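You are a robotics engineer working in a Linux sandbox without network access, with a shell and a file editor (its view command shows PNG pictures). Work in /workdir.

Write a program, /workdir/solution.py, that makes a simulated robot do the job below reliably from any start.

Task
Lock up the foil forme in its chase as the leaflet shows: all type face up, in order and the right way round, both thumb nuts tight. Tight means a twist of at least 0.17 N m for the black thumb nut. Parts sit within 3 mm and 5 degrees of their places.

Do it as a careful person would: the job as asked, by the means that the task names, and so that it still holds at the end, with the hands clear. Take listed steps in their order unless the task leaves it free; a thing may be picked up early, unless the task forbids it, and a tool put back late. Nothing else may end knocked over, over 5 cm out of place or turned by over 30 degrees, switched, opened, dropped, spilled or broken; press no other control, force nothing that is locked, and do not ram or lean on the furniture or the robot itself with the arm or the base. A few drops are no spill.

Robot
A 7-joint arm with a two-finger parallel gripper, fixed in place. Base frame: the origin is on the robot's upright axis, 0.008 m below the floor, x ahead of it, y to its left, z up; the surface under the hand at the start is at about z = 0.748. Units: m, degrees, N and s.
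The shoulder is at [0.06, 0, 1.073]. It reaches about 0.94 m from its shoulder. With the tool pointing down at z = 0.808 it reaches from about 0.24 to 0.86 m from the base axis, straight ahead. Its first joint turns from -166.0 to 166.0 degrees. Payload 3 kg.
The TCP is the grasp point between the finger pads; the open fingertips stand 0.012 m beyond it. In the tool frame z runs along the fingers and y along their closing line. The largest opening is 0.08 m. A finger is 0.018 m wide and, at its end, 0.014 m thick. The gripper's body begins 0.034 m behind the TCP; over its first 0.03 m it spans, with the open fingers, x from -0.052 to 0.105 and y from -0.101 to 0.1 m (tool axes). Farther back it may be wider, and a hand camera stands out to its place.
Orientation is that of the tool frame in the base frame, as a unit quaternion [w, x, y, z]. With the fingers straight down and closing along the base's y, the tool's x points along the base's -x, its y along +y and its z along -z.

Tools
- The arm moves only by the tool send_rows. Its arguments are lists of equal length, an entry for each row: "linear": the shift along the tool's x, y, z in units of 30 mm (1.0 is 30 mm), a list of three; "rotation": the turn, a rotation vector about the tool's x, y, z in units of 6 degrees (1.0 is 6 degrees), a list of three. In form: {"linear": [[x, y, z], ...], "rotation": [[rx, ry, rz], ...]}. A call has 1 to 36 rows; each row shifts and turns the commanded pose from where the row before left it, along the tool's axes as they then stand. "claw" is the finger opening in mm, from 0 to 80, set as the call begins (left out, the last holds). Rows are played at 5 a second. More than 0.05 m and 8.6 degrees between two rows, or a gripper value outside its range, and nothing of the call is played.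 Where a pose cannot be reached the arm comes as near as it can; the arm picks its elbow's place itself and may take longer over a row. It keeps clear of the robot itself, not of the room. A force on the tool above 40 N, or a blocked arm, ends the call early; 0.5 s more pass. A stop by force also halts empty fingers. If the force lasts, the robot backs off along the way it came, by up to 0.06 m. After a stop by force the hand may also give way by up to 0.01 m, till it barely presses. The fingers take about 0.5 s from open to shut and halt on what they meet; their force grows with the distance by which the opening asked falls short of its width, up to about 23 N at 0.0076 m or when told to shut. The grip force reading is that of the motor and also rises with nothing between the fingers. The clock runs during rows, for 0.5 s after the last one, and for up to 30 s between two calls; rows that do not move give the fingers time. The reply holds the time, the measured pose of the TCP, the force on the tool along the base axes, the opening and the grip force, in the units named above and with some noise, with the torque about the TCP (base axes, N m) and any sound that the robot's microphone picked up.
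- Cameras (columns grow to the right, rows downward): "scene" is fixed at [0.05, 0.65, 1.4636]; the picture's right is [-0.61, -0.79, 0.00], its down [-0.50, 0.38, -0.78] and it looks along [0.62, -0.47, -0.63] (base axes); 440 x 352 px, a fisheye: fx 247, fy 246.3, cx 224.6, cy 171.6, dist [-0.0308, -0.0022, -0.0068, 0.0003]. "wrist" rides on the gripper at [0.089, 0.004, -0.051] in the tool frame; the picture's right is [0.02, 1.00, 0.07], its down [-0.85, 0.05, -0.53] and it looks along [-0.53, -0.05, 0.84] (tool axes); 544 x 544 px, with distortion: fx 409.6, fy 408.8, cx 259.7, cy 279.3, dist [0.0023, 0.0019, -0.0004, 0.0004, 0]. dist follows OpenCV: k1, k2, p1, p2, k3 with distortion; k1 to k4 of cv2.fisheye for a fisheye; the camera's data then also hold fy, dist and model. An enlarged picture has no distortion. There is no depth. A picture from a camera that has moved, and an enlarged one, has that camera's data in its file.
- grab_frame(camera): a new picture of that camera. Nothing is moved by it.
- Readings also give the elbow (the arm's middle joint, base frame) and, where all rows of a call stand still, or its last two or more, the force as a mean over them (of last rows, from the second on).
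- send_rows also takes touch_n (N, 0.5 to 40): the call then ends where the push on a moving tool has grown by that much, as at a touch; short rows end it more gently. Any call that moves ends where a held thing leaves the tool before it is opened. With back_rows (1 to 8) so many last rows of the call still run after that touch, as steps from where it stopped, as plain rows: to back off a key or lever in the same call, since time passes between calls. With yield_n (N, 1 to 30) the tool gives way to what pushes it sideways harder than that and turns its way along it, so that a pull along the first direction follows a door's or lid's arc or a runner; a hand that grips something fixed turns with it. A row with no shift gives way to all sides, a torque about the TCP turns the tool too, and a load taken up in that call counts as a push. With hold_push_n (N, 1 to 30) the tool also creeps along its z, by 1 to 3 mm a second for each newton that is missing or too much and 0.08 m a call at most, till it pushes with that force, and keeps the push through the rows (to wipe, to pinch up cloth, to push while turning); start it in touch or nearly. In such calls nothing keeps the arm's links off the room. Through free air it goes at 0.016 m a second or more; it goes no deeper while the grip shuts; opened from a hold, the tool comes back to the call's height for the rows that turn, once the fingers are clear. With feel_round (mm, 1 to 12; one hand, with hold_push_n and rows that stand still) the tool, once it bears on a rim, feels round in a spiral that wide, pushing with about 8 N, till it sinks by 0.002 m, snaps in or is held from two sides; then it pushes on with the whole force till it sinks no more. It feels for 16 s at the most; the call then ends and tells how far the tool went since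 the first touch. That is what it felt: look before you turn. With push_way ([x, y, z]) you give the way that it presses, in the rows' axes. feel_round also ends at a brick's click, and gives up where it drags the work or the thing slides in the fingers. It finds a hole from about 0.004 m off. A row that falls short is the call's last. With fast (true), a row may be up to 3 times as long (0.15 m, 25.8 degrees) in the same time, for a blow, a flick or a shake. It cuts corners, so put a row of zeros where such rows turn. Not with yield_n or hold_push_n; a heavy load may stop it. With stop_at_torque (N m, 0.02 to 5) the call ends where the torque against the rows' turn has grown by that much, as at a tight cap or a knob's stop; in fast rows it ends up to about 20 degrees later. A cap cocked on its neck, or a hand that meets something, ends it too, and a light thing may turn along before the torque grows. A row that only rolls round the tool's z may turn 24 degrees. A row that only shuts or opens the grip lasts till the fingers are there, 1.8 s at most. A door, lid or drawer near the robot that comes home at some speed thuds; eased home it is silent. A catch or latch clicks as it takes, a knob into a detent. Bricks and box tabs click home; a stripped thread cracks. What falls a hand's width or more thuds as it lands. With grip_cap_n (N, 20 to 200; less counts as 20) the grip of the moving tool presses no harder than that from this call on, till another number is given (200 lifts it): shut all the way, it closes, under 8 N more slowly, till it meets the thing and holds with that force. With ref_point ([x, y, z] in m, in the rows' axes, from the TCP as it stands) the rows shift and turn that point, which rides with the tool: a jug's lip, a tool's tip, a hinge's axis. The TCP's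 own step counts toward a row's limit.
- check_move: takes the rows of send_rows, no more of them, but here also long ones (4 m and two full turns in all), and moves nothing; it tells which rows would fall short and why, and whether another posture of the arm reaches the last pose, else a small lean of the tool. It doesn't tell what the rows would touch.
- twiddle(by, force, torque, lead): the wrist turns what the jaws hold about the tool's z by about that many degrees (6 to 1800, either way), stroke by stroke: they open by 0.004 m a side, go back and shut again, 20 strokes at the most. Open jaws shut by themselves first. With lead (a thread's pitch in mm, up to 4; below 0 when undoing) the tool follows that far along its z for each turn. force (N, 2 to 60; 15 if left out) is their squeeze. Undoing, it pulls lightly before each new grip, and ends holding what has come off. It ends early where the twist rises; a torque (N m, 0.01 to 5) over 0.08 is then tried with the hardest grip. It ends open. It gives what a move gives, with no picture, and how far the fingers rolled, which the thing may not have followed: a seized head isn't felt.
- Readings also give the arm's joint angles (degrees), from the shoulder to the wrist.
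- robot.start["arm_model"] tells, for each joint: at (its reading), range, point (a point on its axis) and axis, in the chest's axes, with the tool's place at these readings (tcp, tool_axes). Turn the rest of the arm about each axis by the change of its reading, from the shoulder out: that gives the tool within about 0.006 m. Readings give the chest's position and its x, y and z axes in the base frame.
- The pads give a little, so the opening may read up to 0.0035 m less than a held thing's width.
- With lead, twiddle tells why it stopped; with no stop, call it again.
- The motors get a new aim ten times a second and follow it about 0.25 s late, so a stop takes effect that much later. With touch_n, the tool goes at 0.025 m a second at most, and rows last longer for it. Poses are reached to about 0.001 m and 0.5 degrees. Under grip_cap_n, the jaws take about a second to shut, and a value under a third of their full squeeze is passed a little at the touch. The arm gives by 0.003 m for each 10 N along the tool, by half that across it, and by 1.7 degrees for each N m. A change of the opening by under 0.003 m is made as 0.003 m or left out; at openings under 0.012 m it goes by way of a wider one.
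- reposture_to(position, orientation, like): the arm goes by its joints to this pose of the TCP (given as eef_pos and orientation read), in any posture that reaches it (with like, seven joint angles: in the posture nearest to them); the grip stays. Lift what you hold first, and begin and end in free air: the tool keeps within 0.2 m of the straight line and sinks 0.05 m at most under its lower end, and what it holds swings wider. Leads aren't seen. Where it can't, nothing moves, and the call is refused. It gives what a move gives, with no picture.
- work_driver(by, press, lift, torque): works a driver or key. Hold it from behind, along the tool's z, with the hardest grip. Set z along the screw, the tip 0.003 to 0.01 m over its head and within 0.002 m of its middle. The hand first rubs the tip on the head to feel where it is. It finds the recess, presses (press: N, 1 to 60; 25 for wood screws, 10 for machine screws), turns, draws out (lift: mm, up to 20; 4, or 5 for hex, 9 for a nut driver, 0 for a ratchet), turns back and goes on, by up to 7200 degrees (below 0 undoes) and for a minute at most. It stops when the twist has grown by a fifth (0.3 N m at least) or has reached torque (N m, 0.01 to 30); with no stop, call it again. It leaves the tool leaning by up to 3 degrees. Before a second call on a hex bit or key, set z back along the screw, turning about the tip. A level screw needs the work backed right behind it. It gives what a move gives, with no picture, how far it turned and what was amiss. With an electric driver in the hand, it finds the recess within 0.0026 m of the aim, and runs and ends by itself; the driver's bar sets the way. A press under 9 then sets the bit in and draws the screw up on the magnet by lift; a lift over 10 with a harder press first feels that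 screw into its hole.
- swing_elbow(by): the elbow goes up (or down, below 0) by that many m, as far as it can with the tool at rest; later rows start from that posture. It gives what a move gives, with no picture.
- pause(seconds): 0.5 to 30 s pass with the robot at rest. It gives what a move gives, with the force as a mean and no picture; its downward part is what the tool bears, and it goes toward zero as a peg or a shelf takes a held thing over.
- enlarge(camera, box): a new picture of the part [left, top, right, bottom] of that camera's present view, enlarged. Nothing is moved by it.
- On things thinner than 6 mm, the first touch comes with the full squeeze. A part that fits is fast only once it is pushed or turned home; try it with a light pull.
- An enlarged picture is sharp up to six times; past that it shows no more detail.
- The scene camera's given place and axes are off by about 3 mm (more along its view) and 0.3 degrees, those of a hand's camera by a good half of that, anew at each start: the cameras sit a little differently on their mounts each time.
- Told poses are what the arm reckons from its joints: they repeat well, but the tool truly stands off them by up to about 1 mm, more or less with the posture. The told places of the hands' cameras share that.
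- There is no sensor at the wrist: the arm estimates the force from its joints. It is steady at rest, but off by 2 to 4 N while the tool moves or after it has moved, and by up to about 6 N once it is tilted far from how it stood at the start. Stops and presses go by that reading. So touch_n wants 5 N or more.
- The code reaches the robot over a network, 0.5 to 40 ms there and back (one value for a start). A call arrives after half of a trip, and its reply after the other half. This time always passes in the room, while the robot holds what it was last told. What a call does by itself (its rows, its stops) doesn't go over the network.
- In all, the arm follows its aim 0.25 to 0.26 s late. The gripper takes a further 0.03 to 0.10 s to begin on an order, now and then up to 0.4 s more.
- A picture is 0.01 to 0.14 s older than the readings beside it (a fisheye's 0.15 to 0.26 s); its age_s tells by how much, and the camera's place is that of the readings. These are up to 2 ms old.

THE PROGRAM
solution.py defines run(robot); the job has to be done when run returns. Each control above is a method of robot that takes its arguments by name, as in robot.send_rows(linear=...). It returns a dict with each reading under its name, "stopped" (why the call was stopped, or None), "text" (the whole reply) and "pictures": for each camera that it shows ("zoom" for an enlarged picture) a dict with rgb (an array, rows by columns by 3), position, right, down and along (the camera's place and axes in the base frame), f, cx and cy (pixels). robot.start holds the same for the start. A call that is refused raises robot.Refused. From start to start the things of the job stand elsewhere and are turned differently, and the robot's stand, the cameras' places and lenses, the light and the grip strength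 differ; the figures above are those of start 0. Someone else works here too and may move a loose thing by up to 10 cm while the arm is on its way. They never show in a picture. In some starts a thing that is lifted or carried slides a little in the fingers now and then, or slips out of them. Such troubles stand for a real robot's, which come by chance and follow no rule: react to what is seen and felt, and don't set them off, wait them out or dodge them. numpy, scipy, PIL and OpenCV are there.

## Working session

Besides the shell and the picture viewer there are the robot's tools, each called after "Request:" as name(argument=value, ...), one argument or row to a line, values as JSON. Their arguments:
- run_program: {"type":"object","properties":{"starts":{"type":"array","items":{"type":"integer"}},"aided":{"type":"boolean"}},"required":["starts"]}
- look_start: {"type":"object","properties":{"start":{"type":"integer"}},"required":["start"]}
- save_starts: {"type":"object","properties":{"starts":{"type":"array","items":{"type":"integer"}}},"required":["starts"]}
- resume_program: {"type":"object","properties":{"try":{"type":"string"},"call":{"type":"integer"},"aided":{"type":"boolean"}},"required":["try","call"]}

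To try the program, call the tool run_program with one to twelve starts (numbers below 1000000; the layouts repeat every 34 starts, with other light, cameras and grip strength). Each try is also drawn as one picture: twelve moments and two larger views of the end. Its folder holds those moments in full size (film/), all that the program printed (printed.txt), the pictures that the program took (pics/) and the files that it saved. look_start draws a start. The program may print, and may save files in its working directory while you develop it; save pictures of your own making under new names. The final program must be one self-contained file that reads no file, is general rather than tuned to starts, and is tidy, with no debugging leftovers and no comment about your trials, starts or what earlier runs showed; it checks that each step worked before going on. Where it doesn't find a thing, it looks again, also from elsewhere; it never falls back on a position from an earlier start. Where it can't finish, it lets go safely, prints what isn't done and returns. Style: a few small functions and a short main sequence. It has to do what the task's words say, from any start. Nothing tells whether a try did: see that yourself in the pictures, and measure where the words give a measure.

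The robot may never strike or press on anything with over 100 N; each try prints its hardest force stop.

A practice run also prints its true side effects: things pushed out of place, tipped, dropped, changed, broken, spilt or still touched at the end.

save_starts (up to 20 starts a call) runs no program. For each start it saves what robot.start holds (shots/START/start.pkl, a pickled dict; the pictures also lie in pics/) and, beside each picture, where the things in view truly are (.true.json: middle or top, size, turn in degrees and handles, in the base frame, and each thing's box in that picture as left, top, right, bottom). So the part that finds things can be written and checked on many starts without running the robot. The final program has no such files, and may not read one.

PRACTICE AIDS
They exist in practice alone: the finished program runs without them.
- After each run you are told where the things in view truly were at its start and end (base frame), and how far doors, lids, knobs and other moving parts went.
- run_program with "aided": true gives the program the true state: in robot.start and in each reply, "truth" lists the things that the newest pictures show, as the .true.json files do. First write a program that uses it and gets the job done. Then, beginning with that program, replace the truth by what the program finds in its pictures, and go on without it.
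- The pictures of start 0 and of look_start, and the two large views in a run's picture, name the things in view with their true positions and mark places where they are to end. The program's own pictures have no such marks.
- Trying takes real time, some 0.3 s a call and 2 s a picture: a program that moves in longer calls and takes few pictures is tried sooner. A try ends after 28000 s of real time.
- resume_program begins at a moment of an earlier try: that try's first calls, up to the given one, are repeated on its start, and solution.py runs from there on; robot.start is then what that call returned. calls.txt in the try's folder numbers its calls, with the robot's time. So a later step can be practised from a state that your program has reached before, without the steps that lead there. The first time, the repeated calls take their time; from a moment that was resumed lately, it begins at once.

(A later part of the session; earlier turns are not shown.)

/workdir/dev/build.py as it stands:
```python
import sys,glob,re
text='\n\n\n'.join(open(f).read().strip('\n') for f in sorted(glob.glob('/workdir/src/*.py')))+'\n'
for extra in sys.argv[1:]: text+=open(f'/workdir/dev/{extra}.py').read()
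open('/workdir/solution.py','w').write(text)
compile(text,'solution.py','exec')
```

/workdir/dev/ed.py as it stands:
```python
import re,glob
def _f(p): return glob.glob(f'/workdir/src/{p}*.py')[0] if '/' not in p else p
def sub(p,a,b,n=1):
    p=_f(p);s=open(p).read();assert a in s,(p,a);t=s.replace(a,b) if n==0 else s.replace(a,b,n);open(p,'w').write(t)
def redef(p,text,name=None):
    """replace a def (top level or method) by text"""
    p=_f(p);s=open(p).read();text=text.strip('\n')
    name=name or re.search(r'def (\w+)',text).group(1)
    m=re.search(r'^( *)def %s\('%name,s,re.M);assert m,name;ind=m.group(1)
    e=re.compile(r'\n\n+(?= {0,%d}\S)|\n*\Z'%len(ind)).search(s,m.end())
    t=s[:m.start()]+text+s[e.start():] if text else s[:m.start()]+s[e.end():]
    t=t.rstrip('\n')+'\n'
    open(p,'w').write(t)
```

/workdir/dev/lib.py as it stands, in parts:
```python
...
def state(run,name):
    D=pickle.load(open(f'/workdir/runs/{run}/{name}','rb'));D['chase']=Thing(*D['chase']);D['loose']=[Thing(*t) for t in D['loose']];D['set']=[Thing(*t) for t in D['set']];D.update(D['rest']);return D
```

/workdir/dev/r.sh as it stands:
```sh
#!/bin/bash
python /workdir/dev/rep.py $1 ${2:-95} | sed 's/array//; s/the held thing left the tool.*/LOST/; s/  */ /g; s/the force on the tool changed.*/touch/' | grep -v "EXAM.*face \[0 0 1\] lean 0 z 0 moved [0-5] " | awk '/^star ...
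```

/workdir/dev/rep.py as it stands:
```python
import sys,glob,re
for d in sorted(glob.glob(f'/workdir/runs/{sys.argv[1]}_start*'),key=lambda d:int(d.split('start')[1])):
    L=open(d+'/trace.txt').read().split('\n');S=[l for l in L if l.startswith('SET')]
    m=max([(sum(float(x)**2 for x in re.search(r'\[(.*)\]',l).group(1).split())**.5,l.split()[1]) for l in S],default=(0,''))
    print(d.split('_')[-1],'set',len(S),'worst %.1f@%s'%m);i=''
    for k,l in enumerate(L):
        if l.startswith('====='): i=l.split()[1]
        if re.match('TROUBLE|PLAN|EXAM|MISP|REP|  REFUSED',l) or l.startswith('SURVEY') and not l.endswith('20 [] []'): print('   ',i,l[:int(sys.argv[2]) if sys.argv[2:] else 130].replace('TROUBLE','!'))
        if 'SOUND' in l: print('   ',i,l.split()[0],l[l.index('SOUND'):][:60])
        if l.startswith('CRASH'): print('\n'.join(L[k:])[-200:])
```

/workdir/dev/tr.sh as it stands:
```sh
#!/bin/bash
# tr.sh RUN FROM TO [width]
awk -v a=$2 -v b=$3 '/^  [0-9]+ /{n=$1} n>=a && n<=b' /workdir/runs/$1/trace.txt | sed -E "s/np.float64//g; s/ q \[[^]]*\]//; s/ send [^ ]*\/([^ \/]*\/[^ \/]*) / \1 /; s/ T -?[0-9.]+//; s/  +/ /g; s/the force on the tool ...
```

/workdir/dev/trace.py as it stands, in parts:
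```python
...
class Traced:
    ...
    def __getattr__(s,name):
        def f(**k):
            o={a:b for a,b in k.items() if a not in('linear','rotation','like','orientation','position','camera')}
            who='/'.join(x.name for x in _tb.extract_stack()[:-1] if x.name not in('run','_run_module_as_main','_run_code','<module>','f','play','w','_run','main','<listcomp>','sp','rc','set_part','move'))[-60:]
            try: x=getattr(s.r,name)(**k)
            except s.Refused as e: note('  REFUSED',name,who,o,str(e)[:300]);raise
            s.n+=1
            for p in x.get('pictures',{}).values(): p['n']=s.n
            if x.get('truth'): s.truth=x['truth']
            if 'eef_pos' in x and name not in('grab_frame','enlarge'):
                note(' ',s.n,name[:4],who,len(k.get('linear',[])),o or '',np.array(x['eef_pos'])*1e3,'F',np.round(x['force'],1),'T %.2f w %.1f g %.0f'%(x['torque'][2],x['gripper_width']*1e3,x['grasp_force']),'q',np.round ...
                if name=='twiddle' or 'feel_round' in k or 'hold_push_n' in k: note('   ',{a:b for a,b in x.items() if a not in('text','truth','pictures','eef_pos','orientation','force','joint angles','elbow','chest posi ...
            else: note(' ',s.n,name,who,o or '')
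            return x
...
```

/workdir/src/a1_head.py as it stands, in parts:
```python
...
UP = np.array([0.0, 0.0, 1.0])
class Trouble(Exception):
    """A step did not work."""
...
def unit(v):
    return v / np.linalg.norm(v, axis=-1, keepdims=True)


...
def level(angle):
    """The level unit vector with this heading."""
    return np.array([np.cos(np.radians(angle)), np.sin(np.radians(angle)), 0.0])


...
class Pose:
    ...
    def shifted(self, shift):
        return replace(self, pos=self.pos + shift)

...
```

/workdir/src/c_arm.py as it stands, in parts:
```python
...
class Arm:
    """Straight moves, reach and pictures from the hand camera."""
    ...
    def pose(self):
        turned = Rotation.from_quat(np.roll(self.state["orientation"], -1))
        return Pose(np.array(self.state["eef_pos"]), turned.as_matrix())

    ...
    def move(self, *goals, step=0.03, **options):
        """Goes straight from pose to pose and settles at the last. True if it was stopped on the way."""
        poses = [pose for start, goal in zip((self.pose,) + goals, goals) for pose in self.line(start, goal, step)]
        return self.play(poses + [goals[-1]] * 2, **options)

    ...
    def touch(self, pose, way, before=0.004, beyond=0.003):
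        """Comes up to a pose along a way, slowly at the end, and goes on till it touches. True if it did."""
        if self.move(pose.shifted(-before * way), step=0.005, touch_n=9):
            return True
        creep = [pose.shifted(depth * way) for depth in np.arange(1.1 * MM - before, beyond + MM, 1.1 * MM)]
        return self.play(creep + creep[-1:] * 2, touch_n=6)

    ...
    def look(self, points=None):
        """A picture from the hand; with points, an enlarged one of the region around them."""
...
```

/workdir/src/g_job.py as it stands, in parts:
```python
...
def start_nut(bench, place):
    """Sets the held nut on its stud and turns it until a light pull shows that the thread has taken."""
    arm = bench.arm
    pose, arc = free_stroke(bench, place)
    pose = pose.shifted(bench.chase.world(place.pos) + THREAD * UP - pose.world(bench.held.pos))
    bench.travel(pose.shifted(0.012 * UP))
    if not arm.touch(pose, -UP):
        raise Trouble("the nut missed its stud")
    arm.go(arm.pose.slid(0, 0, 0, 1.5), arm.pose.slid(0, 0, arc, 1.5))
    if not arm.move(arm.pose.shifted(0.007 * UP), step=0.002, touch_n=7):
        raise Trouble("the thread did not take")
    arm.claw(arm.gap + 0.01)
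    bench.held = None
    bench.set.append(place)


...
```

Request:
run_program(
  starts=[102,103,104,105,106,107,108,109,110,111,112,113],
)

```text
start 102: the program ran to its end; ended at 1912 s after 1053 calls; force stops 0; side effects: none; picture: runs/036_start102/film.png
truly, at the start (base frame, m): steel chase middle [0.563, 0.357, 0.759], turned -51.0 degrees; red head furniture middle [0.762, -0.006, 0.752], turned -69.0 degrees; beech reglet middle [0.795, 0.272, 0.752], turned -33.0 degrees; green furniture middle [0.221, 0.766, 0.752], turned 96.0 degrees; green furniture middle [0.522, 0.61, 0.752], turned 104.0 degrees; brass rule middle [0.428, 0.738, 0.758], turned -111.0 degrees; brass rule middle [0.499, 0.178, 0.758], turned -55.0 degrees; peace character type middle [0.277, 0.485, 0.758], turned -17.0 degrees; level character type middle [0.742, 0.191, 0.758], turned 62.0 degrees; enter character type middle [0.658, 0.187, 0.758], turned 59.0 degrees; exit character type middle [0.298, 0.573, 0.758], turned 110.0 degrees; flower ornament middle [0.357, 0.622, 0.758], turned 134.0 degrees; figure seven type middle [0.899, 0.131, 0.758], turned 159.0 degrees; figure two type middle [0.707, 0.429, 0.758], turned 149.0 degrees; figure nought type middle [0.378, 0.443, 0.758], turned -56.0 degrees; figure two type middle [0.578, 0.138, 0.758], turned 143.0 degrees
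truly, at the end (base frame, m): steel chase middle [0.563, 0.357, 0.759], turned -51.0 degrees; red head furniture middle [0.607, 0.428, 0.76], turned 129.0 degrees; beech reglet middle [0.558, 0.389, 0.76], turned 129.0 degrees; green furniture middle [0.611, 0.323, 0.76], turned 39.0 degrees; green furniture middle [0.512, 0.351, 0.76], turned 129.0 degrees; brass rule middle [0.596, 0.419, 0.766], turned -51.0 degrees; brass rule middle [0.526, 0.363, 0.766], turned 129.0 degrees; peace character type middle [0.543, 0.446, 0.766], turned -51.0 degrees; level character type middle [0.566, 0.418, 0.766], turned -51.0 degrees; enter character type middle [0.588, 0.39, 0.766], turned -51.0 degrees; exit character type middle [0.611, 0.362, 0.766], turned -51.0 degrees; flower ornament middle [0.506, 0.421, 0.766], turned -51.0 degrees; figure seven type middle [0.521, 0.401, 0.766], turned -51.0 degrees; figure two type middle [0.563, 0.35, 0.766], turned -51.0 degrees; figure nought type middle [0.549, 0.367, 0.766], turned 129.0 degrees; figure two type middle [0.535, 0.384, 0.766], turned -51.0 degrees

start 103: the program ran to its end; ended at 2365 s after 1320 calls; force stops 0; side effects: none; picture: runs/036_start103/film.png
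truly, at the start (base frame, m): steel chase middle [0.491, 0.403, 0.748], turned 57.0 degrees; red head furniture middle [0.081, 0.671, 0.741], turned 26.0 degrees; beech reglet middle [0.69, -0.039, 0.741], turned -136.0 degrees; green furniture middle [0.425, 0.636, 0.741], turned 124.0 degrees; green furniture middle [0.766, 0.274, 0.741], turned -50.0 degrees; brass rule middle [0.257, 0.665, 0.746], turned 135.0 degrees; brass rule middle [0.684, 0.223, 0.746], turned -56.0 degrees; peace character type middle [0.19, 0.431, 0.746], turned -22.0 degrees; level character type middle [0.171, 0.59, 0.746], turned 164.0 degrees; enter character type middle [0.592, 0.135, 0.746], turned 139.0 degrees; exit character type middle [0.282, 0.486, 0.746], turned -50.0 degrees; flower ornament middle [0.539, 0.012, 0.746], turned -158.0 degrees; figure seven type middle [0.548, 0.188, 0.746], turned 141.0 degrees; figure nought type middle [0.575, 0.04, 0.746], turned -135.0 degrees; flower ornament middle [0.487, 0.128, 0.746], turned -85.0 degrees; wedge quoin middle [0.371, 0.558, 0.741], turned -109.0 degrees
truly, at the end (base frame, m): steel chase middle [0.491, 0.403, 0.748], turned 57.0 degrees; red head furniture middle [0.409, 0.422, 0.749], turned 57.0 degrees; beech reglet middle [0.462, 0.388, 0.749], turned -123.0 degrees; green furniture middle [0.513, 0.355, 0.749], turned -123.0 degrees; green furniture middle [0.508, 0.459, 0.749], turned -33.0 degrees; brass rule middle [0.422, 0.414, 0.754], turned 57.0 degrees; brass rule middle [0.498, 0.365, 0.754], turned -123.0 degrees; peace character type middle [0.413, 0.356, 0.754], turned 57.0 degrees; level character type middle [0.432, 0.386, 0.754], turned 57.0 degrees; enter character type middle [0.452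, 0.416, 0.754], turned 57.0 degrees; exit character type middle [0.472, 0.446, 0.754], turned 57.0 degrees; flower ornament middle [0.448, 0.328, 0.754], turned 57.0 degrees; figure seven type middle [0.462, 0.349, 0.754], turned 57.0 degrees; figure two type middle [0.498, 0.404, 0.754], turned 57.0 degrees; figure nought type middle [0.486, 0.386, 0.754], turned -123.0 degrees; figure two type middle [0.474, 0.367, 0.754], turned 57.0 degrees

start 104: the program ran to its end; ended at 2090 s after 1177 calls; force stops 0; side effects: none; picture: runs/036_start104/film.png
truly, at the start (base frame, m): steel chase middle [0.585, 0.116, 0.761], turned -81.0 degrees; red head furniture middle [0.673, -0.25, 0.754], turned -55.0 degrees; beech reglet middle [0.542, -0.377, 0.754], turned -79.0 degrees; green furniture middle [0.666, 0.645, 0.754], turned 134.0 degrees; green furniture middle [0.515, 0.63, 0.754], turned 2.0 degrees; brass rule middle [0.681, 0.304, 0.76], turned -175.0 degrees; brass rule middle [0.463, -0.08, 0.76], turned 152.0 degrees; peace character type middle [0.703, 0.454, 0.76], turned -33.0 degrees; level character type middle [0.545, -0.172, 0.76], turned -52.0 degrees; enter character type middle [0.424, 0.354, 0.76], turned -56.0 degrees; exit character type middle [0.665, -0.111, 0.76], turned 30.0 degrees; flower ornament middle [0.42, 0.18, 0.76], turned -166.0 degrees; figure seven type middle [0.602, 0.459, 0.76], turned -125.0 degrees; figure two type middle [0.426, -0.344, 0.76], turned 94.0 degrees; figure nought type middle [0.477, -0.146, 0.76], turned 16.0 degrees; figure two type middle [0.533, 0.373, 0.76], turned 152.0 degrees
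truly, at the end (base frame, m): steel chase middle [0.585, 0.116, 0.761], turned -80.0 degrees; red head furniture middle [0.658, 0.157, 0.762], turned 100.0 degrees; beech reglet middle [0.596, 0.146, 0.762], turned 100.0 degrees; green furniture middle [0.537, 0.136, 0.762], turned -80.0 degrees; green furniture middle [0.61, 0.063, 0.762], turned -170.0 degrees; brass rule middle [0.643, 0.154, 0.768], turned 100.0 degrees; brass rule middle [0.555, 0.139, 0.768], turned -80.0 degrees; peace character type middle [0.611, 0.204, 0.768], turned -80.0 degrees; level character type middle [0.617, 0.168, 0.768], turned -80.0 degrees; enter character type middle [0.623, 0.133, 0.768], turned -80.0 degrees; exit character type middle [0.629, 0.097, 0.768], turned -80.0 degrees; flower ornament middle [0.566, 0.2, 0.768], turned -80.0 degrees; figure seven type middle [0.57, 0.175, 0.768], turned -80.0 degrees; figure two type middle [0.581, 0.11, 0.768], turned -80.0 degrees; figure nought type middle [0.577, 0.132, 0.768], turned -80.0 degrees; figure two type middle [0.574, 0.154, 0.768], turned -80.0 degrees

start 105: the program ran to its end; ended at 1792 s after 984 calls; force stops 0; side effects: none; picture: runs/036_start105/film.png
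truly, at the start (base frame, m): steel chase middle [0.597, 0.232, 0.756], turned -65.0 degrees; red head furniture middle [0.596, 0.585, 0.749], turned 69.0 degrees; beech reglet middle [0.406, 0.693, 0.749], turned 164.0 degrees; green furniture middle [0.788, -0.097, 0.749], turned -71.0 degrees; green furniture middle [0.685, -0.254, 0.749], turned -10.0 degrees; brass rule middle [0.534, 0.435, 0.755], turned -55.0 degrees; brass rule middle [0.517, -0.11, 0.755], turned -170.0 degrees; peace character type middle [0.453, 0.518, 0.755], turned -61.0 degrees; level character type middle [0.635, -0.1, 0.755], turned 170.0 degrees; enter character type middle [0.575, -0.275, 0.755], turned 145.0 degrees; exit character type middle [0.709, -0.123, 0.755], turned -86.0 degrees; flower ornament middle [0.627, -0.036, 0.755], turned -168.0 degrees; figure seven type middle [0.458, 0.332, 0.755], turned 59.0 degrees; figure two type middle [0.589, -0.154, 0.755], turned -23.0 degrees; figure nought type middle [0.456, 0.404, 0.755], turned -89.0 degrees; figure two type middle [0.314, 0.511, 0.755], turned 115.0 degrees
truly, at the end (base frame, m): steel chase middle [0.597, 0.233, 0.756], turned -65.0 degrees; red head furniture middle [0.657, 0.291, 0.757], turned -65.0 degrees; beech reglet middle [0.6, 0.264, 0.757], turned -65.0 degrees; green furniture middle [0.545, 0.239, 0.757], turned 115.0 degrees; green furniture middle [0.635, 0.188, 0.757], turned -155.0 degrees; brass rule middle [0.643, 0.285, 0.763], turned 115.0 degrees; brass rule middle [0.561, 0.247, 0.763], turned 115.0 degrees; peace character type middle [0.599, 0.324, 0.763], turned -65.0 degrees; level character type middle [0.614, 0.291, 0.763], turned -65.0 degrees; enter character type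 middle [0.629, 0.258, 0.763], turned -65.0 degrees; exit character type middle [0.644, 0.225, 0.763], turned -65.0 degrees; flower ornament middle [0.556, 0.308, 0.763], turned 115.0 degrees; figure seven type middle [0.567, 0.286, 0.763], turned -65.0 degrees; figure two type middle [0.576, 0.266, 0.763], turned -65.0 degrees; figure nought type middle [0.585, 0.246, 0.763], turned 115.0 degrees; figure two type middle [0.594, 0.226, 0.763], turned -65.0 degrees

start 106: the program ran to its end; ended at 2414 s after 1270 calls; force stops 0; side effects: none; picture: runs/036_start106/film.png
truly, at the start (base frame, m): steel chase middle [0.609, 0.376, 0.745], turned -77.0 degrees; red head furniture middle [0.74, 0.164, 0.738], turned 165.0 degrees; beech reglet middle [0.491, 0.828, 0.738], turned 173.0 degrees; green furniture middle [0.738, 0.628, 0.738], turned -32.0 degrees; green furniture middle [0.796, -0.108, 0.738], turned -149.0 degrees; brass rule middle [0.632, 0.626, 0.744], turned -70.0 degrees; brass rule middle [0.756, 0.401, 0.744], turned -62.0 degrees; peace character type middle [0.711, 0.556, 0.744], turned -137.0 degrees; level character type middle [0.464, 0.727, 0.744], turned -167.0 degrees; enter character type middle [0.656, 0.733, 0.744], turned 31.0 degrees; exit character type middle [0.796, 0.049, 0.744], turned -156.0 degrees; flower ornament middle [0.525, 0.64, 0.744], turned -22.0 degrees; figure seven type middle [0.468, 0.594, 0.744], turned 10.0 degrees; figure two type middle [0.593, -0.033, 0.744], turned 41.0 degrees; figure nought type middle [0.62, 0.202, 0.744], turned 106.0 degrees; figure two type middle [0.562, 0.193, 0.744], turned -4.0 degrees
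truly, at the end (base frame, m): steel chase middle [0.609, 0.377, 0.745], turned -77.0 degrees; red head furniture middle [0.679, 0.422, 0.746], turned -77.0 degrees; beech reglet middle [0.618, 0.408, 0.746], turned -77.0 degrees; green furniture middle [0.636, 0.326, 0.746], turned 13.0 degrees; green furniture middle [0.559, 0.394, 0.746], turned 103.0 degrees; brass rule middle [0.577, 0.398, 0.752], turned 103.0 degrees; brass rule middle [0.664, 0.419, 0.752], turned 103.0 degrees; peace character type middle [0.629, 0.466, 0.752], turned -77.0 degrees; level character type middle [0.637, 0.431, 0.752], turned -77.0 degrees; enter character type middle [0.645, 0.395, 0.752], turned -77.0 degrees; exit character type middle [0.654, 0.36, 0.752], turned -77.0 degrees; flower ornament middle [0.611, 0.346, 0.752], turned 103.0 degrees; figure seven type middle [0.59, 0.435, 0.752], turned -77.0 degrees; figure two type middle [0.605, 0.371, 0.752], turned -77.0 degrees; figure nought type middle [0.6, 0.392, 0.752], turned -77.0 degrees; figure two type middle [0.595, 0.413, 0.752], turned -77.0 degrees

start 107: the program ran to its end; ended at 2215 s after 1260 calls; force stops 0; side effects: none; picture: runs/036_start107/film.png
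truly, at the start (base frame, m): steel chase middle [0.408, 0.523, 0.755], turned -124.0 degrees; red head furniture middle [0.031, 0.722, 0.748], turned -37.0 degrees; beech reglet middle [0.635, 0.467, 0.748], turned -49.0 degrees; green furniture middle [-0.035, 0.642, 0.748], turned 176.0 degrees; green furniture middle [0.727, 0.19, 0.748], turned -134.0 degrees; brass rule middle [0.224, 0.779, 0.754], turned 119.0 degrees; brass rule middle [0.591, 0.066, 0.754], turned -44.0 degrees; peace character type middle [0.618, 0.215, 0.754], turned -163.0 degrees; level character type middle [0.691, 0.235, 0.754], turned -57.0 degrees; enter character type middle [0.476, 0.2, 0.754], turned 8.0 degrees; exit character type middle [0.216, 0.443, 0.754], turned 164.0 degrees; flower ornament middle [0.759, 0.325, 0.754], turned -115.0 degrees; figure seven type middle [0.173, 0.666, 0.754], turned 68.0 degrees; figure two type middle [0.214, 0.594, 0.754], turned 44.0 degrees; figure nought type middle [0.106, 0.608, 0.754], turned -131.0 degrees; figure two type middle [0.544, 0.311, 0.754], turned 3.0 degrees
truly, at the end (base frame, m): steel chase middle [0.408, 0.522, 0.755], turned -124.0 degrees; red head furniture middle [0.49, 0.502, 0.756], turned 56.0 degrees; beech reglet middle [0.437, 0.537, 0.756], turned 56.0 degrees; green furniture middle [0.387, 0.57, 0.756], turned 56.0 degrees; green furniture middle [0.391, 0.467, 0.756], turned 147.0 degrees; brass rule middle [0.402, 0.56, 0.762], turned 56.0 degrees; brass rule middle [0.477, 0.51, 0.762], turned 56.0 degrees; peace character type middle [0.487, 0.569, 0.762], turned -124.0 degrees; level character type middle [0.467, 0.539, 0.762], turned -124.0 degrees; enter character type middle [0.447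, 0.509, 0.762], turned -124.0 degrees; exit character type middle [0.427, 0.479, 0.762], turned -124.0 degrees; flower ornament middle [0.452, 0.597, 0.762], turned 56.0 degrees; figure seven type middle [0.438, 0.576, 0.762], turned -124.0 degrees; figure two type middle [0.401, 0.521, 0.762], turned -123.0 degrees; figure nought type middle [0.413, 0.539, 0.762], turned 56.0 degrees; figure two type middle [0.426, 0.558, 0.762], turned -124.0 degrees

start 108: the program ran to its end; ended at 1631 s after 888 calls; force stops 1, the hardest at 40 N; side effects: none; picture: runs/036_start108/film.png
truly, at the start (base frame, m): steel chase middle [0.522, 0.367, 0.763], turned -48.0 degrees; red head furniture middle [0.868, 0.073, 0.756], turned 133.0 degrees; beech reglet middle [0.275, 0.782, 0.756], turned -117.0 degrees; green furniture middle [0.523, 0.6, 0.756], turned 29.0 degrees; green furniture middle [0.643, -0.039, 0.756], turned -145.0 degrees; brass rule middle [0.365, 0.677, 0.761], turned -52.0 degrees; brass rule middle [0.647, 0.44, 0.761], turned 122.0 degrees; peace character type middle [0.647, 0.192, 0.761], turned 119.0 degrees; level character type middle [0.189, 0.615, 0.761], turned -171.0 degrees; enter character type middle [0.262, 0.617, 0.761], turned 151.0 degrees; exit character type middle [0.34, 0.572, 0.761], turned -138.0 degrees; flower ornament middle [0.238, 0.461, 0.761], turned -104.0 degrees; figure seven type middle [0.587, 0.21, 0.761], turned -124.0 degrees; figure two type middle [0.337, 0.503, 0.761], turned -172.0 degrees; figure nought type middle [0.606, 0.034, 0.761], turned -163.0 degrees; figure two type middle [0.595, 0.11, 0.761], turned 24.0 degrees
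truly, at the end (base frame, m): steel chase middle [0.522, 0.367, 0.763], turned -48.0 degrees; red head furniture middle [0.562, 0.441, 0.764], turned -48.0 degrees; beech reglet middle [0.515, 0.399, 0.764], turned -48.0 degrees; green furniture middle [0.571, 0.336, 0.764], turned 42.0 degrees; green furniture middle [0.47, 0.359, 0.764], turned 132.0 degrees; brass rule middle [0.484, 0.371, 0.769], turned 132.0 degrees; brass rule middle [0.551, 0.431, 0.769], turned -48.0 degrees; peace character type middle [0.497, 0.455, 0.769], turned -48.0 degrees; level character type middle [0.521, 0.428, 0.769], turned -48.0 degrees; enter character type middle [0.545, 0.401, 0.769], turned -48.0 degrees; exit character type middle [0.569, 0.375, 0.769], turned -48.0 degrees; flower ornament middle [0.461, 0.428, 0.769], turned 132.0 degrees; figure seven type middle [0.477, 0.409, 0.769], turned -48.0 degrees; figure two type middle [0.492, 0.393, 0.769], turned -48.0 degrees; figure nought type middle [0.507, 0.377, 0.769], turned 132.0 degrees; figure two type middle [0.522, 0.36, 0.769], turned -48.0 degrees

start 109: the program ran to its end; ended at 1688 s after 931 calls; force stops 0; side effects: none; picture: runs/036_start109/film.png
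truly, at the start (base frame, m): steel chase middle [0.565, 0.011, 0.743], turned -105.0 degrees; red head furniture middle [0.652, -0.412, 0.736], turned -115.0 degrees; beech reglet middle [0.384, -0.459, 0.736], turned -67.0 degrees; green furniture middle [0.725, 0.042, 0.736], turned -115.0 degrees; green furniture middle [0.776, 0.248, 0.736], turned 87.0 degrees; brass rule middle [0.679, 0.269, 0.742], turned 77.0 degrees; brass rule middle [0.511, -0.349, 0.742], turned 69.0 degrees; peace character type middle [0.607, -0.171, 0.742], turned -34.0 degrees; level character type middle [0.531, -0.203, 0.742], turned 171.0 degrees; enter character type middle [0.377, -0.277, 0.742], turned 51.0 degrees; exit character type middle [0.594, 0.273, 0.742], turned -117.0 degrees; flower ornament middle [0.564, 0.213, 0.742], turned 33.0 degrees; figure seven type middle [0.493, 0.358, 0.742], turned -136.0 degrees; figure two type middle [0.697, -0.255, 0.742], turned -173.0 degrees; figure nought type middle [0.392, -0.206, 0.742], turned -61.0 degrees; figure two type middle [0.436, 0.235, 0.742], turned 62.0 degrees
truly, at the end (base frame, m): steel chase middle [0.565, 0.01, 0.743], turned -105.0 degrees; red head furniture middle [0.649, 0.016, 0.744], turned 75.0 degrees; beech reglet middle [0.588, 0.033, 0.744], turned 75.0 degrees; green furniture middle [0.53, 0.049, 0.744], turned -105.0 degrees; green furniture middle [0.565, -0.048, 0.744], turned 165.0 degrees; brass rule middle [0.548, 0.044, 0.75], turned -105.0 degrees; brass rule middle [0.634, 0.02, 0.75], turned -105.0 degrees; peace character type middle [0.626, 0.079, 0.75], turned -105.0 degrees; level character type middle [0.616, 0.044, 0.75], turned -105.0 degrees; enter character type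 middle [0.607, 0.009, 0.75], turned -105.0 degrees; exit character type middle [0.597, -0.025, 0.75], turned -105.0 degrees; flower ornament middle [0.583, 0.095, 0.75], turned 75.0 degrees; figure seven type middle [0.577, 0.07, 0.75], turned -105.0 degrees; figure two type middle [0.571, 0.049, 0.75], turned -105.0 degrees; figure nought type middle [0.565, 0.028, 0.75], turned 75.0 degrees; figure two type middle [0.559, 0.007, 0.75], turned -105.0 degrees

start 110: the program ran to its end; ended at 2734 s after 1629 calls; force stops 0; side effects: none; picture: runs/036_start110/film.png
truly, at the start (base frame, m): steel chase middle [0.584, 0.452, 0.749], turned 23.0 degrees; red head furniture middle [0.862, 0.213, 0.742], turned -38.0 degrees; beech reglet middle [0.201, 0.768, 0.742], turned -105.0 degrees; green furniture middle [0.511, 0.649, 0.742], turned 128.0 degrees; green furniture middle [0.697, 0.112, 0.742], turned 102.0 degrees; brass rule middle [0.374, 0.648, 0.747], turned -32.0 degrees; brass rule middle [0.813, -0.013, 0.747], turned 86.0 degrees; peace character type middle [0.189, 0.627, 0.747], turned -59.0 degrees; level character type middle [0.669, 0.265, 0.747], turned 112.0 degrees; enter character type middle [0.734, 0.347, 0.747], turned 14.0 degrees; exit character type middle [0.277, 0.584, 0.747], turned 132.0 degrees; flower ornament middle [0.261, 0.453, 0.747], turned -21.0 degrees; figure seven type middle [0.772, 0.199, 0.747], turned -142.0 degrees; figure two type middle [0.553, 0.212, 0.747], turned 151.0 degrees; figure nought type middle [0.345, 0.448, 0.747], turned 124.0 degrees; figure two type middle [0.311, 0.478, 0.747], turned -158.0 degrees
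truly, at the end (base frame, m): steel chase middle [0.584, 0.452, 0.749], turned 23.0 degrees; red head furniture middle [0.528, 0.514, 0.75], turned -157.0 degrees; beech reglet middle [0.553, 0.456, 0.75], turned -157.0 degrees; green furniture middle [0.576, 0.4, 0.75], turned -157.0 degrees; green furniture middle [0.63, 0.488, 0.75], turned 113.0 degrees; brass rule middle [0.534, 0.5, 0.755], turned -157.0 degrees; brass rule middle [0.569, 0.417, 0.755], turned 23.0 degrees; peace character type middle [0.494, 0.457, 0.755], turned 23.0 degrees; level character type middle [0.527, 0.471, 0.755], turned 23.0 degrees; enter character type middle [0.56, 0.485, 0.755], turned 23.0 degrees; exit character type middle [0.593, 0.499, 0.755], turned 23.0 degrees; flower ornament middle [0.507, 0.414, 0.755], turned -157.0 degrees; figure seven type middle [0.53, 0.423, 0.755], turned 23.0 degrees; figure two type middle [0.551, 0.432, 0.755], turned 23.0 degrees; figure nought type middle [0.571, 0.441, 0.755], turned 23.0 degrees; figure two type middle [0.591, 0.449, 0.755], turned 23.0 degrees

start 111: the program ran to its end; ended at 1622 s after 902 calls; force stops 0; side effects: none; picture: runs/036_start111/film.png
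truly, at the start (base frame, m): steel chase middle [0.402, 0.408, 0.759], turned 166.0 degrees; red head furniture middle [0.714, 0.254, 0.752], turned 15.0 degrees; beech reglet middle [0.28, 0.637, 0.752], turned -115.0 degrees; green furniture middle [-0.024, 0.595, 0.752], turned -124.0 degrees; green furniture middle [0.621, 0.084, 0.752], turned -77.0 degrees; brass rule middle [0.133, 0.728, 0.758], turned -23.0 degrees; brass rule middle [0.713, 0.374, 0.758], turned -54.0 degrees; peace character type middle [0.584, 0.209, 0.758], turned -20.0 degrees; level character type middle [0.196, 0.451, 0.758], turned 119.0 degrees; enter character type middle [0.752, 0.17, 0.758], turned -25.0 degrees; exit character type middle [0.07, 0.586, 0.758], turned 78.0 degrees; flower ornament middle [0.228, 0.527, 0.758], turned -28.0 degrees; figure seven type middle [0.529, 0.269, 0.758], turned -149.0 degrees; figure two type middle [0.136, 0.411, 0.758], turned 33.0 degrees; figure nought type middle [0.639, 0.303, 0.758], turned 44.0 degrees; figure two type middle [0.13, 0.541, 0.758], turned 11.0 degrees
truly, at the end (base frame, m): steel chase middle [0.402, 0.408, 0.759], turned 166.0 degrees; red head furniture middle [0.41, 0.325, 0.76], turned 166.0 degrees; beech reglet middle [0.426, 0.386, 0.76], turned -14.0 degrees; green furniture middle [0.344, 0.407, 0.76], turned 76.0 degrees; green furniture middle [0.44, 0.444, 0.76], turned -14.0 degrees; brass rule middle [0.414, 0.339, 0.766], turned -14.0 degrees; brass rule middle [0.436, 0.427, 0.766], turned 166.0 degrees; peace character type middle [0.472, 0.349, 0.766], turned 166.0 degrees; level character type middle [0.437, 0.358, 0.766], turned 166.0 degrees; enter character type middle [0.402,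 0.367, 0.766], turned 166.0 degrees; exit character type middle [0.367, 0.376, 0.766], turned 166.0 degrees; flower ornament middle [0.487, 0.392, 0.766], turned -14.0 degrees; figure seven type middle [0.463, 0.398, 0.766], turned 166.0 degrees; figure two type middle [0.398, 0.414, 0.766], turned 166.0 degrees; figure nought type middle [0.42, 0.409, 0.766], turned 166.0 degrees; figure two type middle [0.441, 0.404, 0.766], turned 166.0 degrees

start 112: the program ran to its end; ended at 2068 s after 1184 calls; force stops 0; side effects: none; picture: runs/036_start112/film.png
truly, at the start (base frame, m): steel chase middle [0.431, -0.349, 0.745], turned -45.0 degrees; red head furniture middle [0.726, -0.222, 0.738], turned -125.0 degrees; beech reglet middle [0.751, -0.095, 0.738], turned -56.0 degrees; green furniture middle [0.292, -0.558, 0.738], turned 43.0 degrees; green furniture middle [0.135, -0.658, 0.738], turned 136.0 degrees; brass rule middle [0.655, -0.153, 0.744], turned -39.0 degrees; brass rule middle [0.392, -0.624, 0.744], turned -167.0 degrees; peace character type middle [0.659, -0.029, 0.744], turned 170.0 degrees; level character type middle [0.538, -0.074, 0.744], turned -58.0 degrees; enter character type middle [0.275, -0.499, 0.744], turned 153.0 degrees; exit character type middle [0.278, -0.651, 0.744], turned -53.0 degrees; flower ornament middle [0.466, -0.143, 0.744], turned -131.0 degrees; figure seven type middle [0.55, -0.153, 0.744], turned 134.0 degrees; figure two type middle [0.171, -0.549, 0.744], turned -115.0 degrees; figure nought type middle [0.092, -0.549, 0.744], turned 28.0 degrees; figure two type middle [0.643, -0.205, 0.744], turned -129.0 degrees
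truly, at the end (base frame, m): steel chase middle [0.43, -0.348, 0.745], turned -45.0 degrees; red head furniture middle [0.466, -0.273, 0.746], turned -45.0 degrees; beech reglet middle [0.421, -0.318, 0.746], turned 135.0 degrees; green furniture middle [0.379, -0.36, 0.746], turned -45.0 degrees; green furniture middle [0.481, -0.377, 0.746], turned -135.0 degrees; brass rule middle [0.456, -0.284, 0.752], turned 135.0 degrees; brass rule middle [0.392, -0.347, 0.752], turned -45.0 degrees; peace character type middle [0.4, -0.262, 0.752], turned -45.0 degrees; level character type middle [0.426, -0.288, 0.752], turned -45.0 degrees; enter character type middle [0.451, -0.313, 0.752], turned -45.0 degrees; exit character type middle [0.477, -0.339, 0.752], turned -45.0 degrees; flower ornament middle [0.366, -0.291, 0.752], turned 135.0 degrees; figure seven type middle [0.383, -0.309, 0.752], turned -45.0 degrees; figure two type middle [0.43, -0.356, 0.752], turned -45.0 degrees; figure nought type middle [0.414, -0.34, 0.752], turned -45.0 degrees; figure two type middle [0.399, -0.325, 0.752], turned -45.0 degrees

start 113: the program ran to its end; ended at 1820 s after 1005 calls; force stops 0; side effects: none; picture: runs/036_start113/film.png
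truly, at the start (base frame, m): steel chase middle [0.573, 0.329, 0.758], turned -55.0 degrees; red head furniture middle [0.552, 0.676, 0.751], turned -72.0 degrees; beech reglet middle [0.402, 0.664, 0.751], turned -7.0 degrees; green furniture middle [0.872, 0.145, 0.751], turned -68.0 degrees; green furniture middle [0.726, -0.131, 0.751], turned -52.0 degrees; brass rule middle [0.683, 0.552, 0.756], turned 122.0 degrees; brass rule middle [0.807, 0.287, 0.756], turned 24.0 degrees; peace character type middle [0.705, 0.157, 0.756], turned -142.0 degrees; level character type middle [0.802, -0.031, 0.756], turned 0.0 degrees; enter character type middle [0.62, 0.015, 0.756], turned -68.0 degrees; exit character type middle [0.422, 0.483, 0.756], turned 44.0 degrees; flower ornament middle [0.35, 0.434, 0.756], turned 162.0 degrees; figure seven type middle [0.729, 0.055, 0.756], turned 125.0 degrees; figure two type middle [0.355, 0.569, 0.756], turned -102.0 degrees; figure nought type middle [0.678, 0.101, 0.756], turned 152.0 degrees; figure two type middle [0.549, 0.55, 0.756], turned 16.0 degrees
truly, at the end (base frame, m): steel chase middle [0.574, 0.329, 0.758], turned -55.0 degrees; red head furniture middle [0.622, 0.397, 0.759], turned 125.0 degrees; beech reglet middle [0.571, 0.36, 0.759], turned 125.0 degrees; green furniture middle [0.522, 0.326, 0.759], turned 125.0 degrees; green furniture middle [0.619, 0.291, 0.759], turned -145.0 degrees; brass rule middle [0.537, 0.336, 0.764], turned -55.0 degrees; brass rule middle [0.61, 0.388, 0.764], turned 125.0 degrees; peace character type middle [0.559, 0.418, 0.764], turned -55.0 degrees; level character type middle [0.58, 0.389, 0.764], turned -55.0 degrees; enter character type middle [0.601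, 0.36, 0.764], turned -55.0 degrees; exit character type middle [0.622, 0.33, 0.764], turned -55.0 degrees; flower ornament middle [0.587, 0.301, 0.764], turned -55.0 degrees; figure seven type middle [0.534, 0.376, 0.764], turned -55.0 degrees; figure two type middle [0.572, 0.322, 0.764], turned -55.0 degrees; figure nought type middle [0.56, 0.34, 0.764], turned -55.0 degrees; figure two type middle [0.547, 0.358, 0.764], turned -55.0 degrees
```

```bash
cd /workdir; for d in runs/036_*; do [ -s $d/printed.txt ] && echo $d $(cat $d/printed.txt | head -3); done; dev/r.sh 036 110 30 | grep -v "MISPLACED\|PLAN lifts\|REP follow"; grep -n "STOP" runs/036_start108/trace.txt | grep -v "as much as was aske\|torque grew" | cut -c1-260
```

```text
start102 set 20 worst 1.4@13
 1 ! 151 fetch/pick the fingers missed the rule
start103 set 20 worst 1.3@13
 2 ! 181 fetch/travel/go row 5: LOST
 4 ! 331 fetch/travel/go row 14: LOST
 4 SURVEY 378 20 [] [('enter', ([-46.72, -38.29, 8. ]))]
 4 EXAM 403 enter 0.97 face [0 0 1] lean 0 z 8 moved 1 chase -64 []
 4 ! 452 fetch/travel/go row 7: LOST
 4 SURVEY 520 19 ['enter'] []
 4 EXAM 544 enter 1.03 face [ 0 -1 0] lean 0 z 0 moved 87 chase 22 []
 4 EXAM 581 enter 1.05 face [ 0 -1 0] lean 0 z 0 moved 2 chase 37 []
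 4 PLAN turnings enter tilts -30 35
 4 EXAM 616 enter 0.99 face [0 0 1] lean 0 z 0 moved 7 chase 56 []
 14 PLAN drag green
start104 set 20 worst 1.7@13
 6 ! 319 fetch/travel/go row 4: LOST
 9 ! 503 fetch/pick the fingers missed the two
 14 PLAN drag green
 14 ! 755 fetch/travel/go row 5: LOST
start105 set 20 worst 1.3@14
 7 ! 349 fetch/pick the fingers missed the flower
start106 set 20 worst 1.4@10
 4 PLAN rake 282 enter by green lean 44 63mm 0.944>0.905
 4 PLAN rake 293 enter by green lean 44 63mm 0.944>0.905
 4 PLAN rake 324 enter by green lean 24 147mm 0.913>0.827
 6 PLAN rake 413 reglet by green lean 44 144mm 0.919>0.830
 14 PLAN rake 702 green by green lean 24 135mm 0.914>0.831
 14 ! 709 <genexpr>/rake_in/travel/go the arm fell short of its aim
 14 PLAN rake 787 green by green lean 24 138mm 0.914>0.829
 14 PLAN rake 798 green by green lean 24 138mm 0.914>0.829
 14 PLAN rake 817 green by green lean 24 81mm 0.886>0.829
 19 ! 1090 start_nut the nut missed its stud
start107 set 20 worst 1.1@7
 3 ! 201 fetch/pick/go row 5: LOST
 6 ! 388 fetch/travel/go row 8: LOST
 10 ! 574 fetch/pick the fingers missed the nought
 14 ! 770 fetch/travel/go row 15: LOST
 14 ! 847 fetch/travel/go row 11: LOST
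start108 set 20 worst 1.3@7
start109 set 20 worst 1.2@4
start110 set 20 worst 1.3@14
 0 PLAN drag red
 5 ! 297 fetch/travel/go row 10: LOST
 7 ! 435 fetch/travel/go row 9: LOST
 8 ! 553 fetch/travel/go row 7: LOST
 8 ! 643 fetch/travel/go row 21: LOST
 8 SURVEY 702 19 ['seven'] []
 8 EXAM 726 seven 1.00 face [ 0 -1 0] lean 0 z 8 moved 13 chase -52 []
 8 EXAM 762 seven 1.03 face [ 0 -1 0] lean 0 z 0 moved 1 chase 44 []
 8 PLAN turnings seven tilts 36 -29
 18 ! 1178 fetch/travel/go row 7: LOST
 19 ! 1354 start_nut the nut missed its stud
 19 ! 1431 fetch/pick the fingers missed the nut
start111 set 20 worst 1.1@6
start112 set 20 worst 1.6@13
 2 ! 191 fetch/pick/go row 5: LOST
 11 ! 586 fetch/pick/go row 5: LOST
 13 ! 725 fetch/pick/go row 7: touch
start113 set 20 worst 1.4@13
 14 PLAN drag green
 14 ! 578 fetch/pick the fingers missed the green
27:  27 send get_to_know/__init__/feel_table/touch 19 {'touch_n': 6} [521.2 366.9 769.9] F [-0.2  2.1  1.4] T 0.09 w 0.0 g 22 q [ 33  36   5 117  -6  28   4] STOP row 11: the force on the tool changed by as much as was ask
166:  157 send seat/push_home/push/touch 7 {'touch_n': 9} [532.8 413.3 773.4] F [-0.3 -1.2 -0.4] T 0.09 w 59.8 g 0 q [ 33  40   8 108  -9  32   5] STOP row 5: the force on the tool passed its limit at 40 N (the 
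```

```bash
cd /workdir && dev/tr.sh 036_start108 143 166 200; echo; dev/tr.sh 036_start106 1080 1093 170; echo;  dev/tr.sh 036_start110 1344 1358 170
```

```text
 143 send lay_in/go 4 [537.4 412. 807.9] F [ 0.1 1.7 -3. ] w 11.9 g 45 
 144 send lay_in/touch 8 {'touch_n': 9} [537.4 411.1 781. ] F [ 1.3 2.3 -1.1] w 11.9 g 45 
 145 send lay_in/touch 9 {'touch_n': 6} [537.6 411.5 777.6] F [ 1.3 2. -1.9] w 11.9 g 44 STOP row 8: the force on the tool changed by as much as was aske
 146 send lay_in 6 {'touch_n': 7} [534.5 414.2 780.2] F [ 2. 1.3 -3.8] w 11.9 g 45 
 147 send lay_in/touch 3 {'touch_n': 9} [534.6 414.1 780.2] F [ 2.2 1.5 -3.8] w 11.9 g 45 
 148 send lay_in/touch 8 {'touch_n': 6} [535.2 414.5 777.2] F [ 1.7 3.3 -3.3] w 11.9 g 45 STOP row 7: the force on the tool changed by as much as was aske
 149 let_go/claw 4 {'claw': 15.9} [535.2 414.5 777.2] F [ 1.7 3. -0.5] w 15.6 g 0 
 150 let_go/go 6 [535.3 414.7 811.9] F [ 0.1 1.7 -3.2] w 15.6 g 0 
 151 travel/go 13 [551. 411.9 888.3] F [ 1.5 -0.1 -1.7] w 15.6 g 0 
 152 grab_frame seat/look_at_set/see_chase/look 
 153 enlarge seat/look_at_set/see/look {'box': [110, 4, 458, 352]}
fit rule 0.86 moved [0.58 0.98 0. ] -0.1 vs true None
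 154 travel/go 9 [520.1 401.9 822.9] F [1.1 2.1 1.7] w 15.6 g 0 
 155 push/go 4 {'claw': 60.0} [520.2 401.8 802.7] F [0. 1.1 0. ] w 59.8 g 0 
 156 push/go 9 {'touch_n': 9} [520.9 401.9 773.6] F [-0.1 -0.1 0.5] w 59.8 g 0 
 157 push/touch 7 {'touch_n': 9} [532.8 413.3 773.4] F [-0.3 -1.2 -0.4] w 59.8 g 0 STOP row 5: the force on the tool passed its limit at 40 N (the 
 158 push/go 4 [531. 411. 773.4] F [ 0.3 -0.3 -0.5] w 59.8 g 0 
 159 push/go 8 [530.3 411.2 823.4] F [ 0.8 1.6 -0.5] w 59.8 g 0 
 160 travel/go 8 [559.7 429.6 887.1] F [-0.8 1.3 -2.3] w 59.8 g 0 
 161 grab_frame seat/look_at_set/see_chase/look 
 162 enlarge seat/look_at_set/see/look {'box': [80, 8, 457, 385]}
fit rule 0.81 moved [-0.46 -0.16 0. ] 0.3 vs true None
 163 travel/go 8 [529.6 410.3 823.5] F [-0.5 1.7 1. ] w 59.8 g 0 
 164 push/go 4 {'claw': 60.0} [529.7 411.5 802.7] F [0.9 0.4 1. ] w 59.8 g 0 
 165 push/go 9 {'touch_n': 9} [529.1 411.4 772.9] F [1.4 0.2 1.9] w 59.8 g 0 
 166 push/touch 5 {'touch_n': 9} [536.3 417.3 773.2] F [-0.4 -0.6 -0.4] w 59.8 g 0 

 1080 travel/go 8 [457. 393.9 846.9] F [ 3. -0.4 -0.1] w 34.4 g 0 
 1081 enlarge fetch/pick/see/look {'box': [190, 131, 328, 270]}
fit nut 0.93 moved [ 0.05 -0.21 0. ] -0.1 vs true None
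 1082 pick/go 6 {'claw': (36.0)} [457.1 394.2 781.8] F [ 1.9 -1.6 0.6] w 34.4 g 0 
 1083 pick/go 10 {'touch_n': 9} [457.3 394. 745.9] F [ 1.9 -0.1 0.5] w 34.4 g 0 
 1084 pick/claw 4 {'claw': 0.0} [457. 394.3 746. ] F [ 1.8 -0.3 -0.4] w 23.5 g 39 
 1085 pick/go 6 [457.5 394.1 776.6] F [ 1. -0.1 -1.8] w 23.5 g 39 
 1086 travel/go 16 [643.2 298.9 799.6] F [-0.2 1.1 -1.1] w 23.5 g 39 
 1087 grab_frame fetch/see_chase/look 
 1088 travel/go 35 [643.7 299. 785.4] F [1.4 0.9 1.8] w 23.5 g 39 
 1089 send start_nut/touch 5 {'touch_n': 9} [643.3 298.7 775.8] F [ 0.8 -0.2 0.8] w 23.5 g 39 
 1090 send start_nut/touch 9 {'touch_n': 6} [643.3 298.3 771.5] F [-0.2 -1.3 5.4] w 23.5 g 39 
TROUBLE 1090 start_nut the nut missed its stud
 1092 empty_hand/claw 4 {'claw': 0.0} [643.3 298.3 771.5] F [-0.3 -1.1 5.5] w 23.5 g 39 
 1093 travel/go 11 [658.2 225.6 778.8] F [ 1.9 -0.3 0.8] w 23.5 g 39 

 1344 travel/go 14 [348.7 365.4 848.9] F [-0.8 2.5 2. ] w 33.6 g 0 
 1345 enlarge fetch/pick/see/look {'box': [217, 207, 343, 334]}
fit nut 0.85 moved [-0.91 -0.18 0. ] 1.2 vs true None
 1346 pick/go 6 {'claw': (36.0)} [348.8 365.6 785.1] F [0.6 1.5 0.6] w 36.7 g 0 
 1347 pick/go 10 {'touch_n': 9} [348.8 364.8 749.6] F [-1.7 2.1 1.4] w 36.7 g 0 
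 1348 pick/claw 4 {'claw': 0.0} [348.8 364.8 749.6] F [-1.7 2. 1.4] w 23.6 g 41 
 1349 pick/go 6 [348.7 365.9 779.2] F [ 0.4 0.5 -0.6] w 23.6 g 41 
 1350 travel/go 18 [656.9 498. 802.7] F [-1.1 1.6 -0.3] w 23.6 g 41 
 1351 grab_frame fetch/see_chase/look 
 1352 travel/go 11 [656.5 498.3 787.3] F [ 0.9 -0.6 -0.8] w 23.6 g 41 
 1353 send start_nut/touch 4 {'touch_n': 9} [656.3 497.9 780. ] F [-0.6 2. 1.8] w 23.6 g 41 
 1354 send start_nut/touch 9 {'touch_n': 6} [656.2 498.6 775. ] F [-3.8 1.7 5.8] w 23.6 g 41 
TROUBLE 1354 start_nut the nut missed its stud
 1356 empty_hand/claw 4 {'claw': 0.0} [656.2 498.6 775. ] F [-3.8 1.8 5.8] w 23.6 g 41 
 1357 travel/go 13 [535.3 594.1 781.2] F [-1.5 1.3 0.3] w 23.6 g 40 
 1358 put_down/touch 8 {'touch_n': 9} [535.4 593.1 758.1] F [ 0.5 3. -0.8] w 23.6 g 41 
```

```bash
cd /workdir && python - <<'E'
import sys;sys.path.insert(0,'/workdir/dev')
from ed import *
sub('g_','''    if not arm.touch(pose, -UP):
        raise Trouble("the nut missed''','''    if not arm.touch(pose, -UP, beyond=0.005):
        raise Trouble("the nut missed''')
sub('/workdir/dev/trace.py',"str(x['stopped'])[11:70]","str(x['stopped'])[11:400 if 'limit' in x['stopped'] else 70]")
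E
sed -n 155,159p runs/036_start108/calls.txt; cat > dev/x5.py <<'E'

def run(robot):
    arm=Arm(robot)
    way=unit(np.array([11.9,11.4,0]));way=level(-48+90)
    r=arm.move(arm.pose.shifted(0.022*way),step=0.005,touch_n=9)
    print(r,arm.state['stopped'],arm.state['eef_pos'],arm.state['force'])
    arm.look()
E
python dev/build.py x5
```

```text
155 232.8 s send_rows
156 235.2 s send_rows
157 236.6 s send_rows
158 237.9 s send_rows
159 240.1 s send_rows
```

Request:
resume_program(
  try="036_start108",
  call=156,
)

```text
start 108: the program ran to its end; ended at 238 s after 4 calls; force stops 0; side effects: forme rule1 is still touched; picture: runs/037_start108/film.png
truly, at the start (base frame, m): steel chase middle [0.522, 0.367, 0.763], turned -48.0 degrees; red head furniture middle [0.868, 0.073, 0.756], turned 133.0 degrees; beech reglet middle [0.275, 0.782, 0.756], turned -117.0 degrees; green furniture middle [0.523, 0.6, 0.756], turned 29.0 degrees; green furniture middle [0.643, -0.039, 0.756], turned -145.0 degrees; brass rule middle [0.365, 0.677, 0.761], turned -52.0 degrees; brass rule middle [0.647, 0.44, 0.761], turned 122.0 degrees; peace character type middle [0.647, 0.192, 0.761], turned 119.0 degrees; level character type middle [0.189, 0.615, 0.761], turned -171.0 degrees; enter character type middle [0.262, 0.617, 0.761], turned 151.0 degrees; exit character type middle [0.34, 0.572, 0.761], turned -138.0 degrees; flower ornament middle [0.238, 0.461, 0.761], turned -104.0 degrees; figure seven type middle [0.587, 0.21, 0.761], turned -124.0 degrees; figure two type middle [0.337, 0.503, 0.761], turned -172.0 degrees; figure nought type middle [0.606, 0.034, 0.761], turned -163.0 degrees; figure two type middle [0.595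, 0.11, 0.761], turned 24.0 degrees
truly, at the end (base frame, m): steel chase middle [0.522, 0.367, 0.763], turned -48.0 degrees; beech reglet middle [0.275, 0.782, 0.756], turned -117.0 degrees; green furniture middle [0.523, 0.6, 0.756], turned 29.0 degrees; green furniture middle [0.643, -0.039, 0.756], turned -145.0 degrees; brass rule middle [0.365, 0.677, 0.761], turned -52.0 degrees; brass rule middle [0.548, 0.426, 0.769], turned -48.0 degrees; level character type middle [0.189, 0.615, 0.761], turned -171.0 degrees; enter character type middle [0.262, 0.617, 0.761], turned 151.0 degrees; exit character type middle [0.34, 0.572, 0.761], turned -138.0 degrees; flower ornament middle [0.238, 0.461, 0.761], turned -104.0 degrees; figure two type middle [0.337, 0.503, 0.761], turned -172.0 degrees; figure nought type middle [0.606, 0.034, 0.761], turned -163.0 degrees; figure two type middle [0.595, 0.11, 0.761], turned 24.0 degrees; flower ornament middle [0.539, 0.113, 0.761], turned 176.0 degrees; wedge quoin middle [0.381, 0.301, 0.756], turned -52.0 degrees; wedge quoin middle [0.418, 0.227, 0.756], turned -157.0 degrees
False None [0.5369, 0.4163, 0.7734] [-1.5, -2.4, 0.5]
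```

```bash
cd /workdir; python dev/build.py trace
```

```text
(no output)
```

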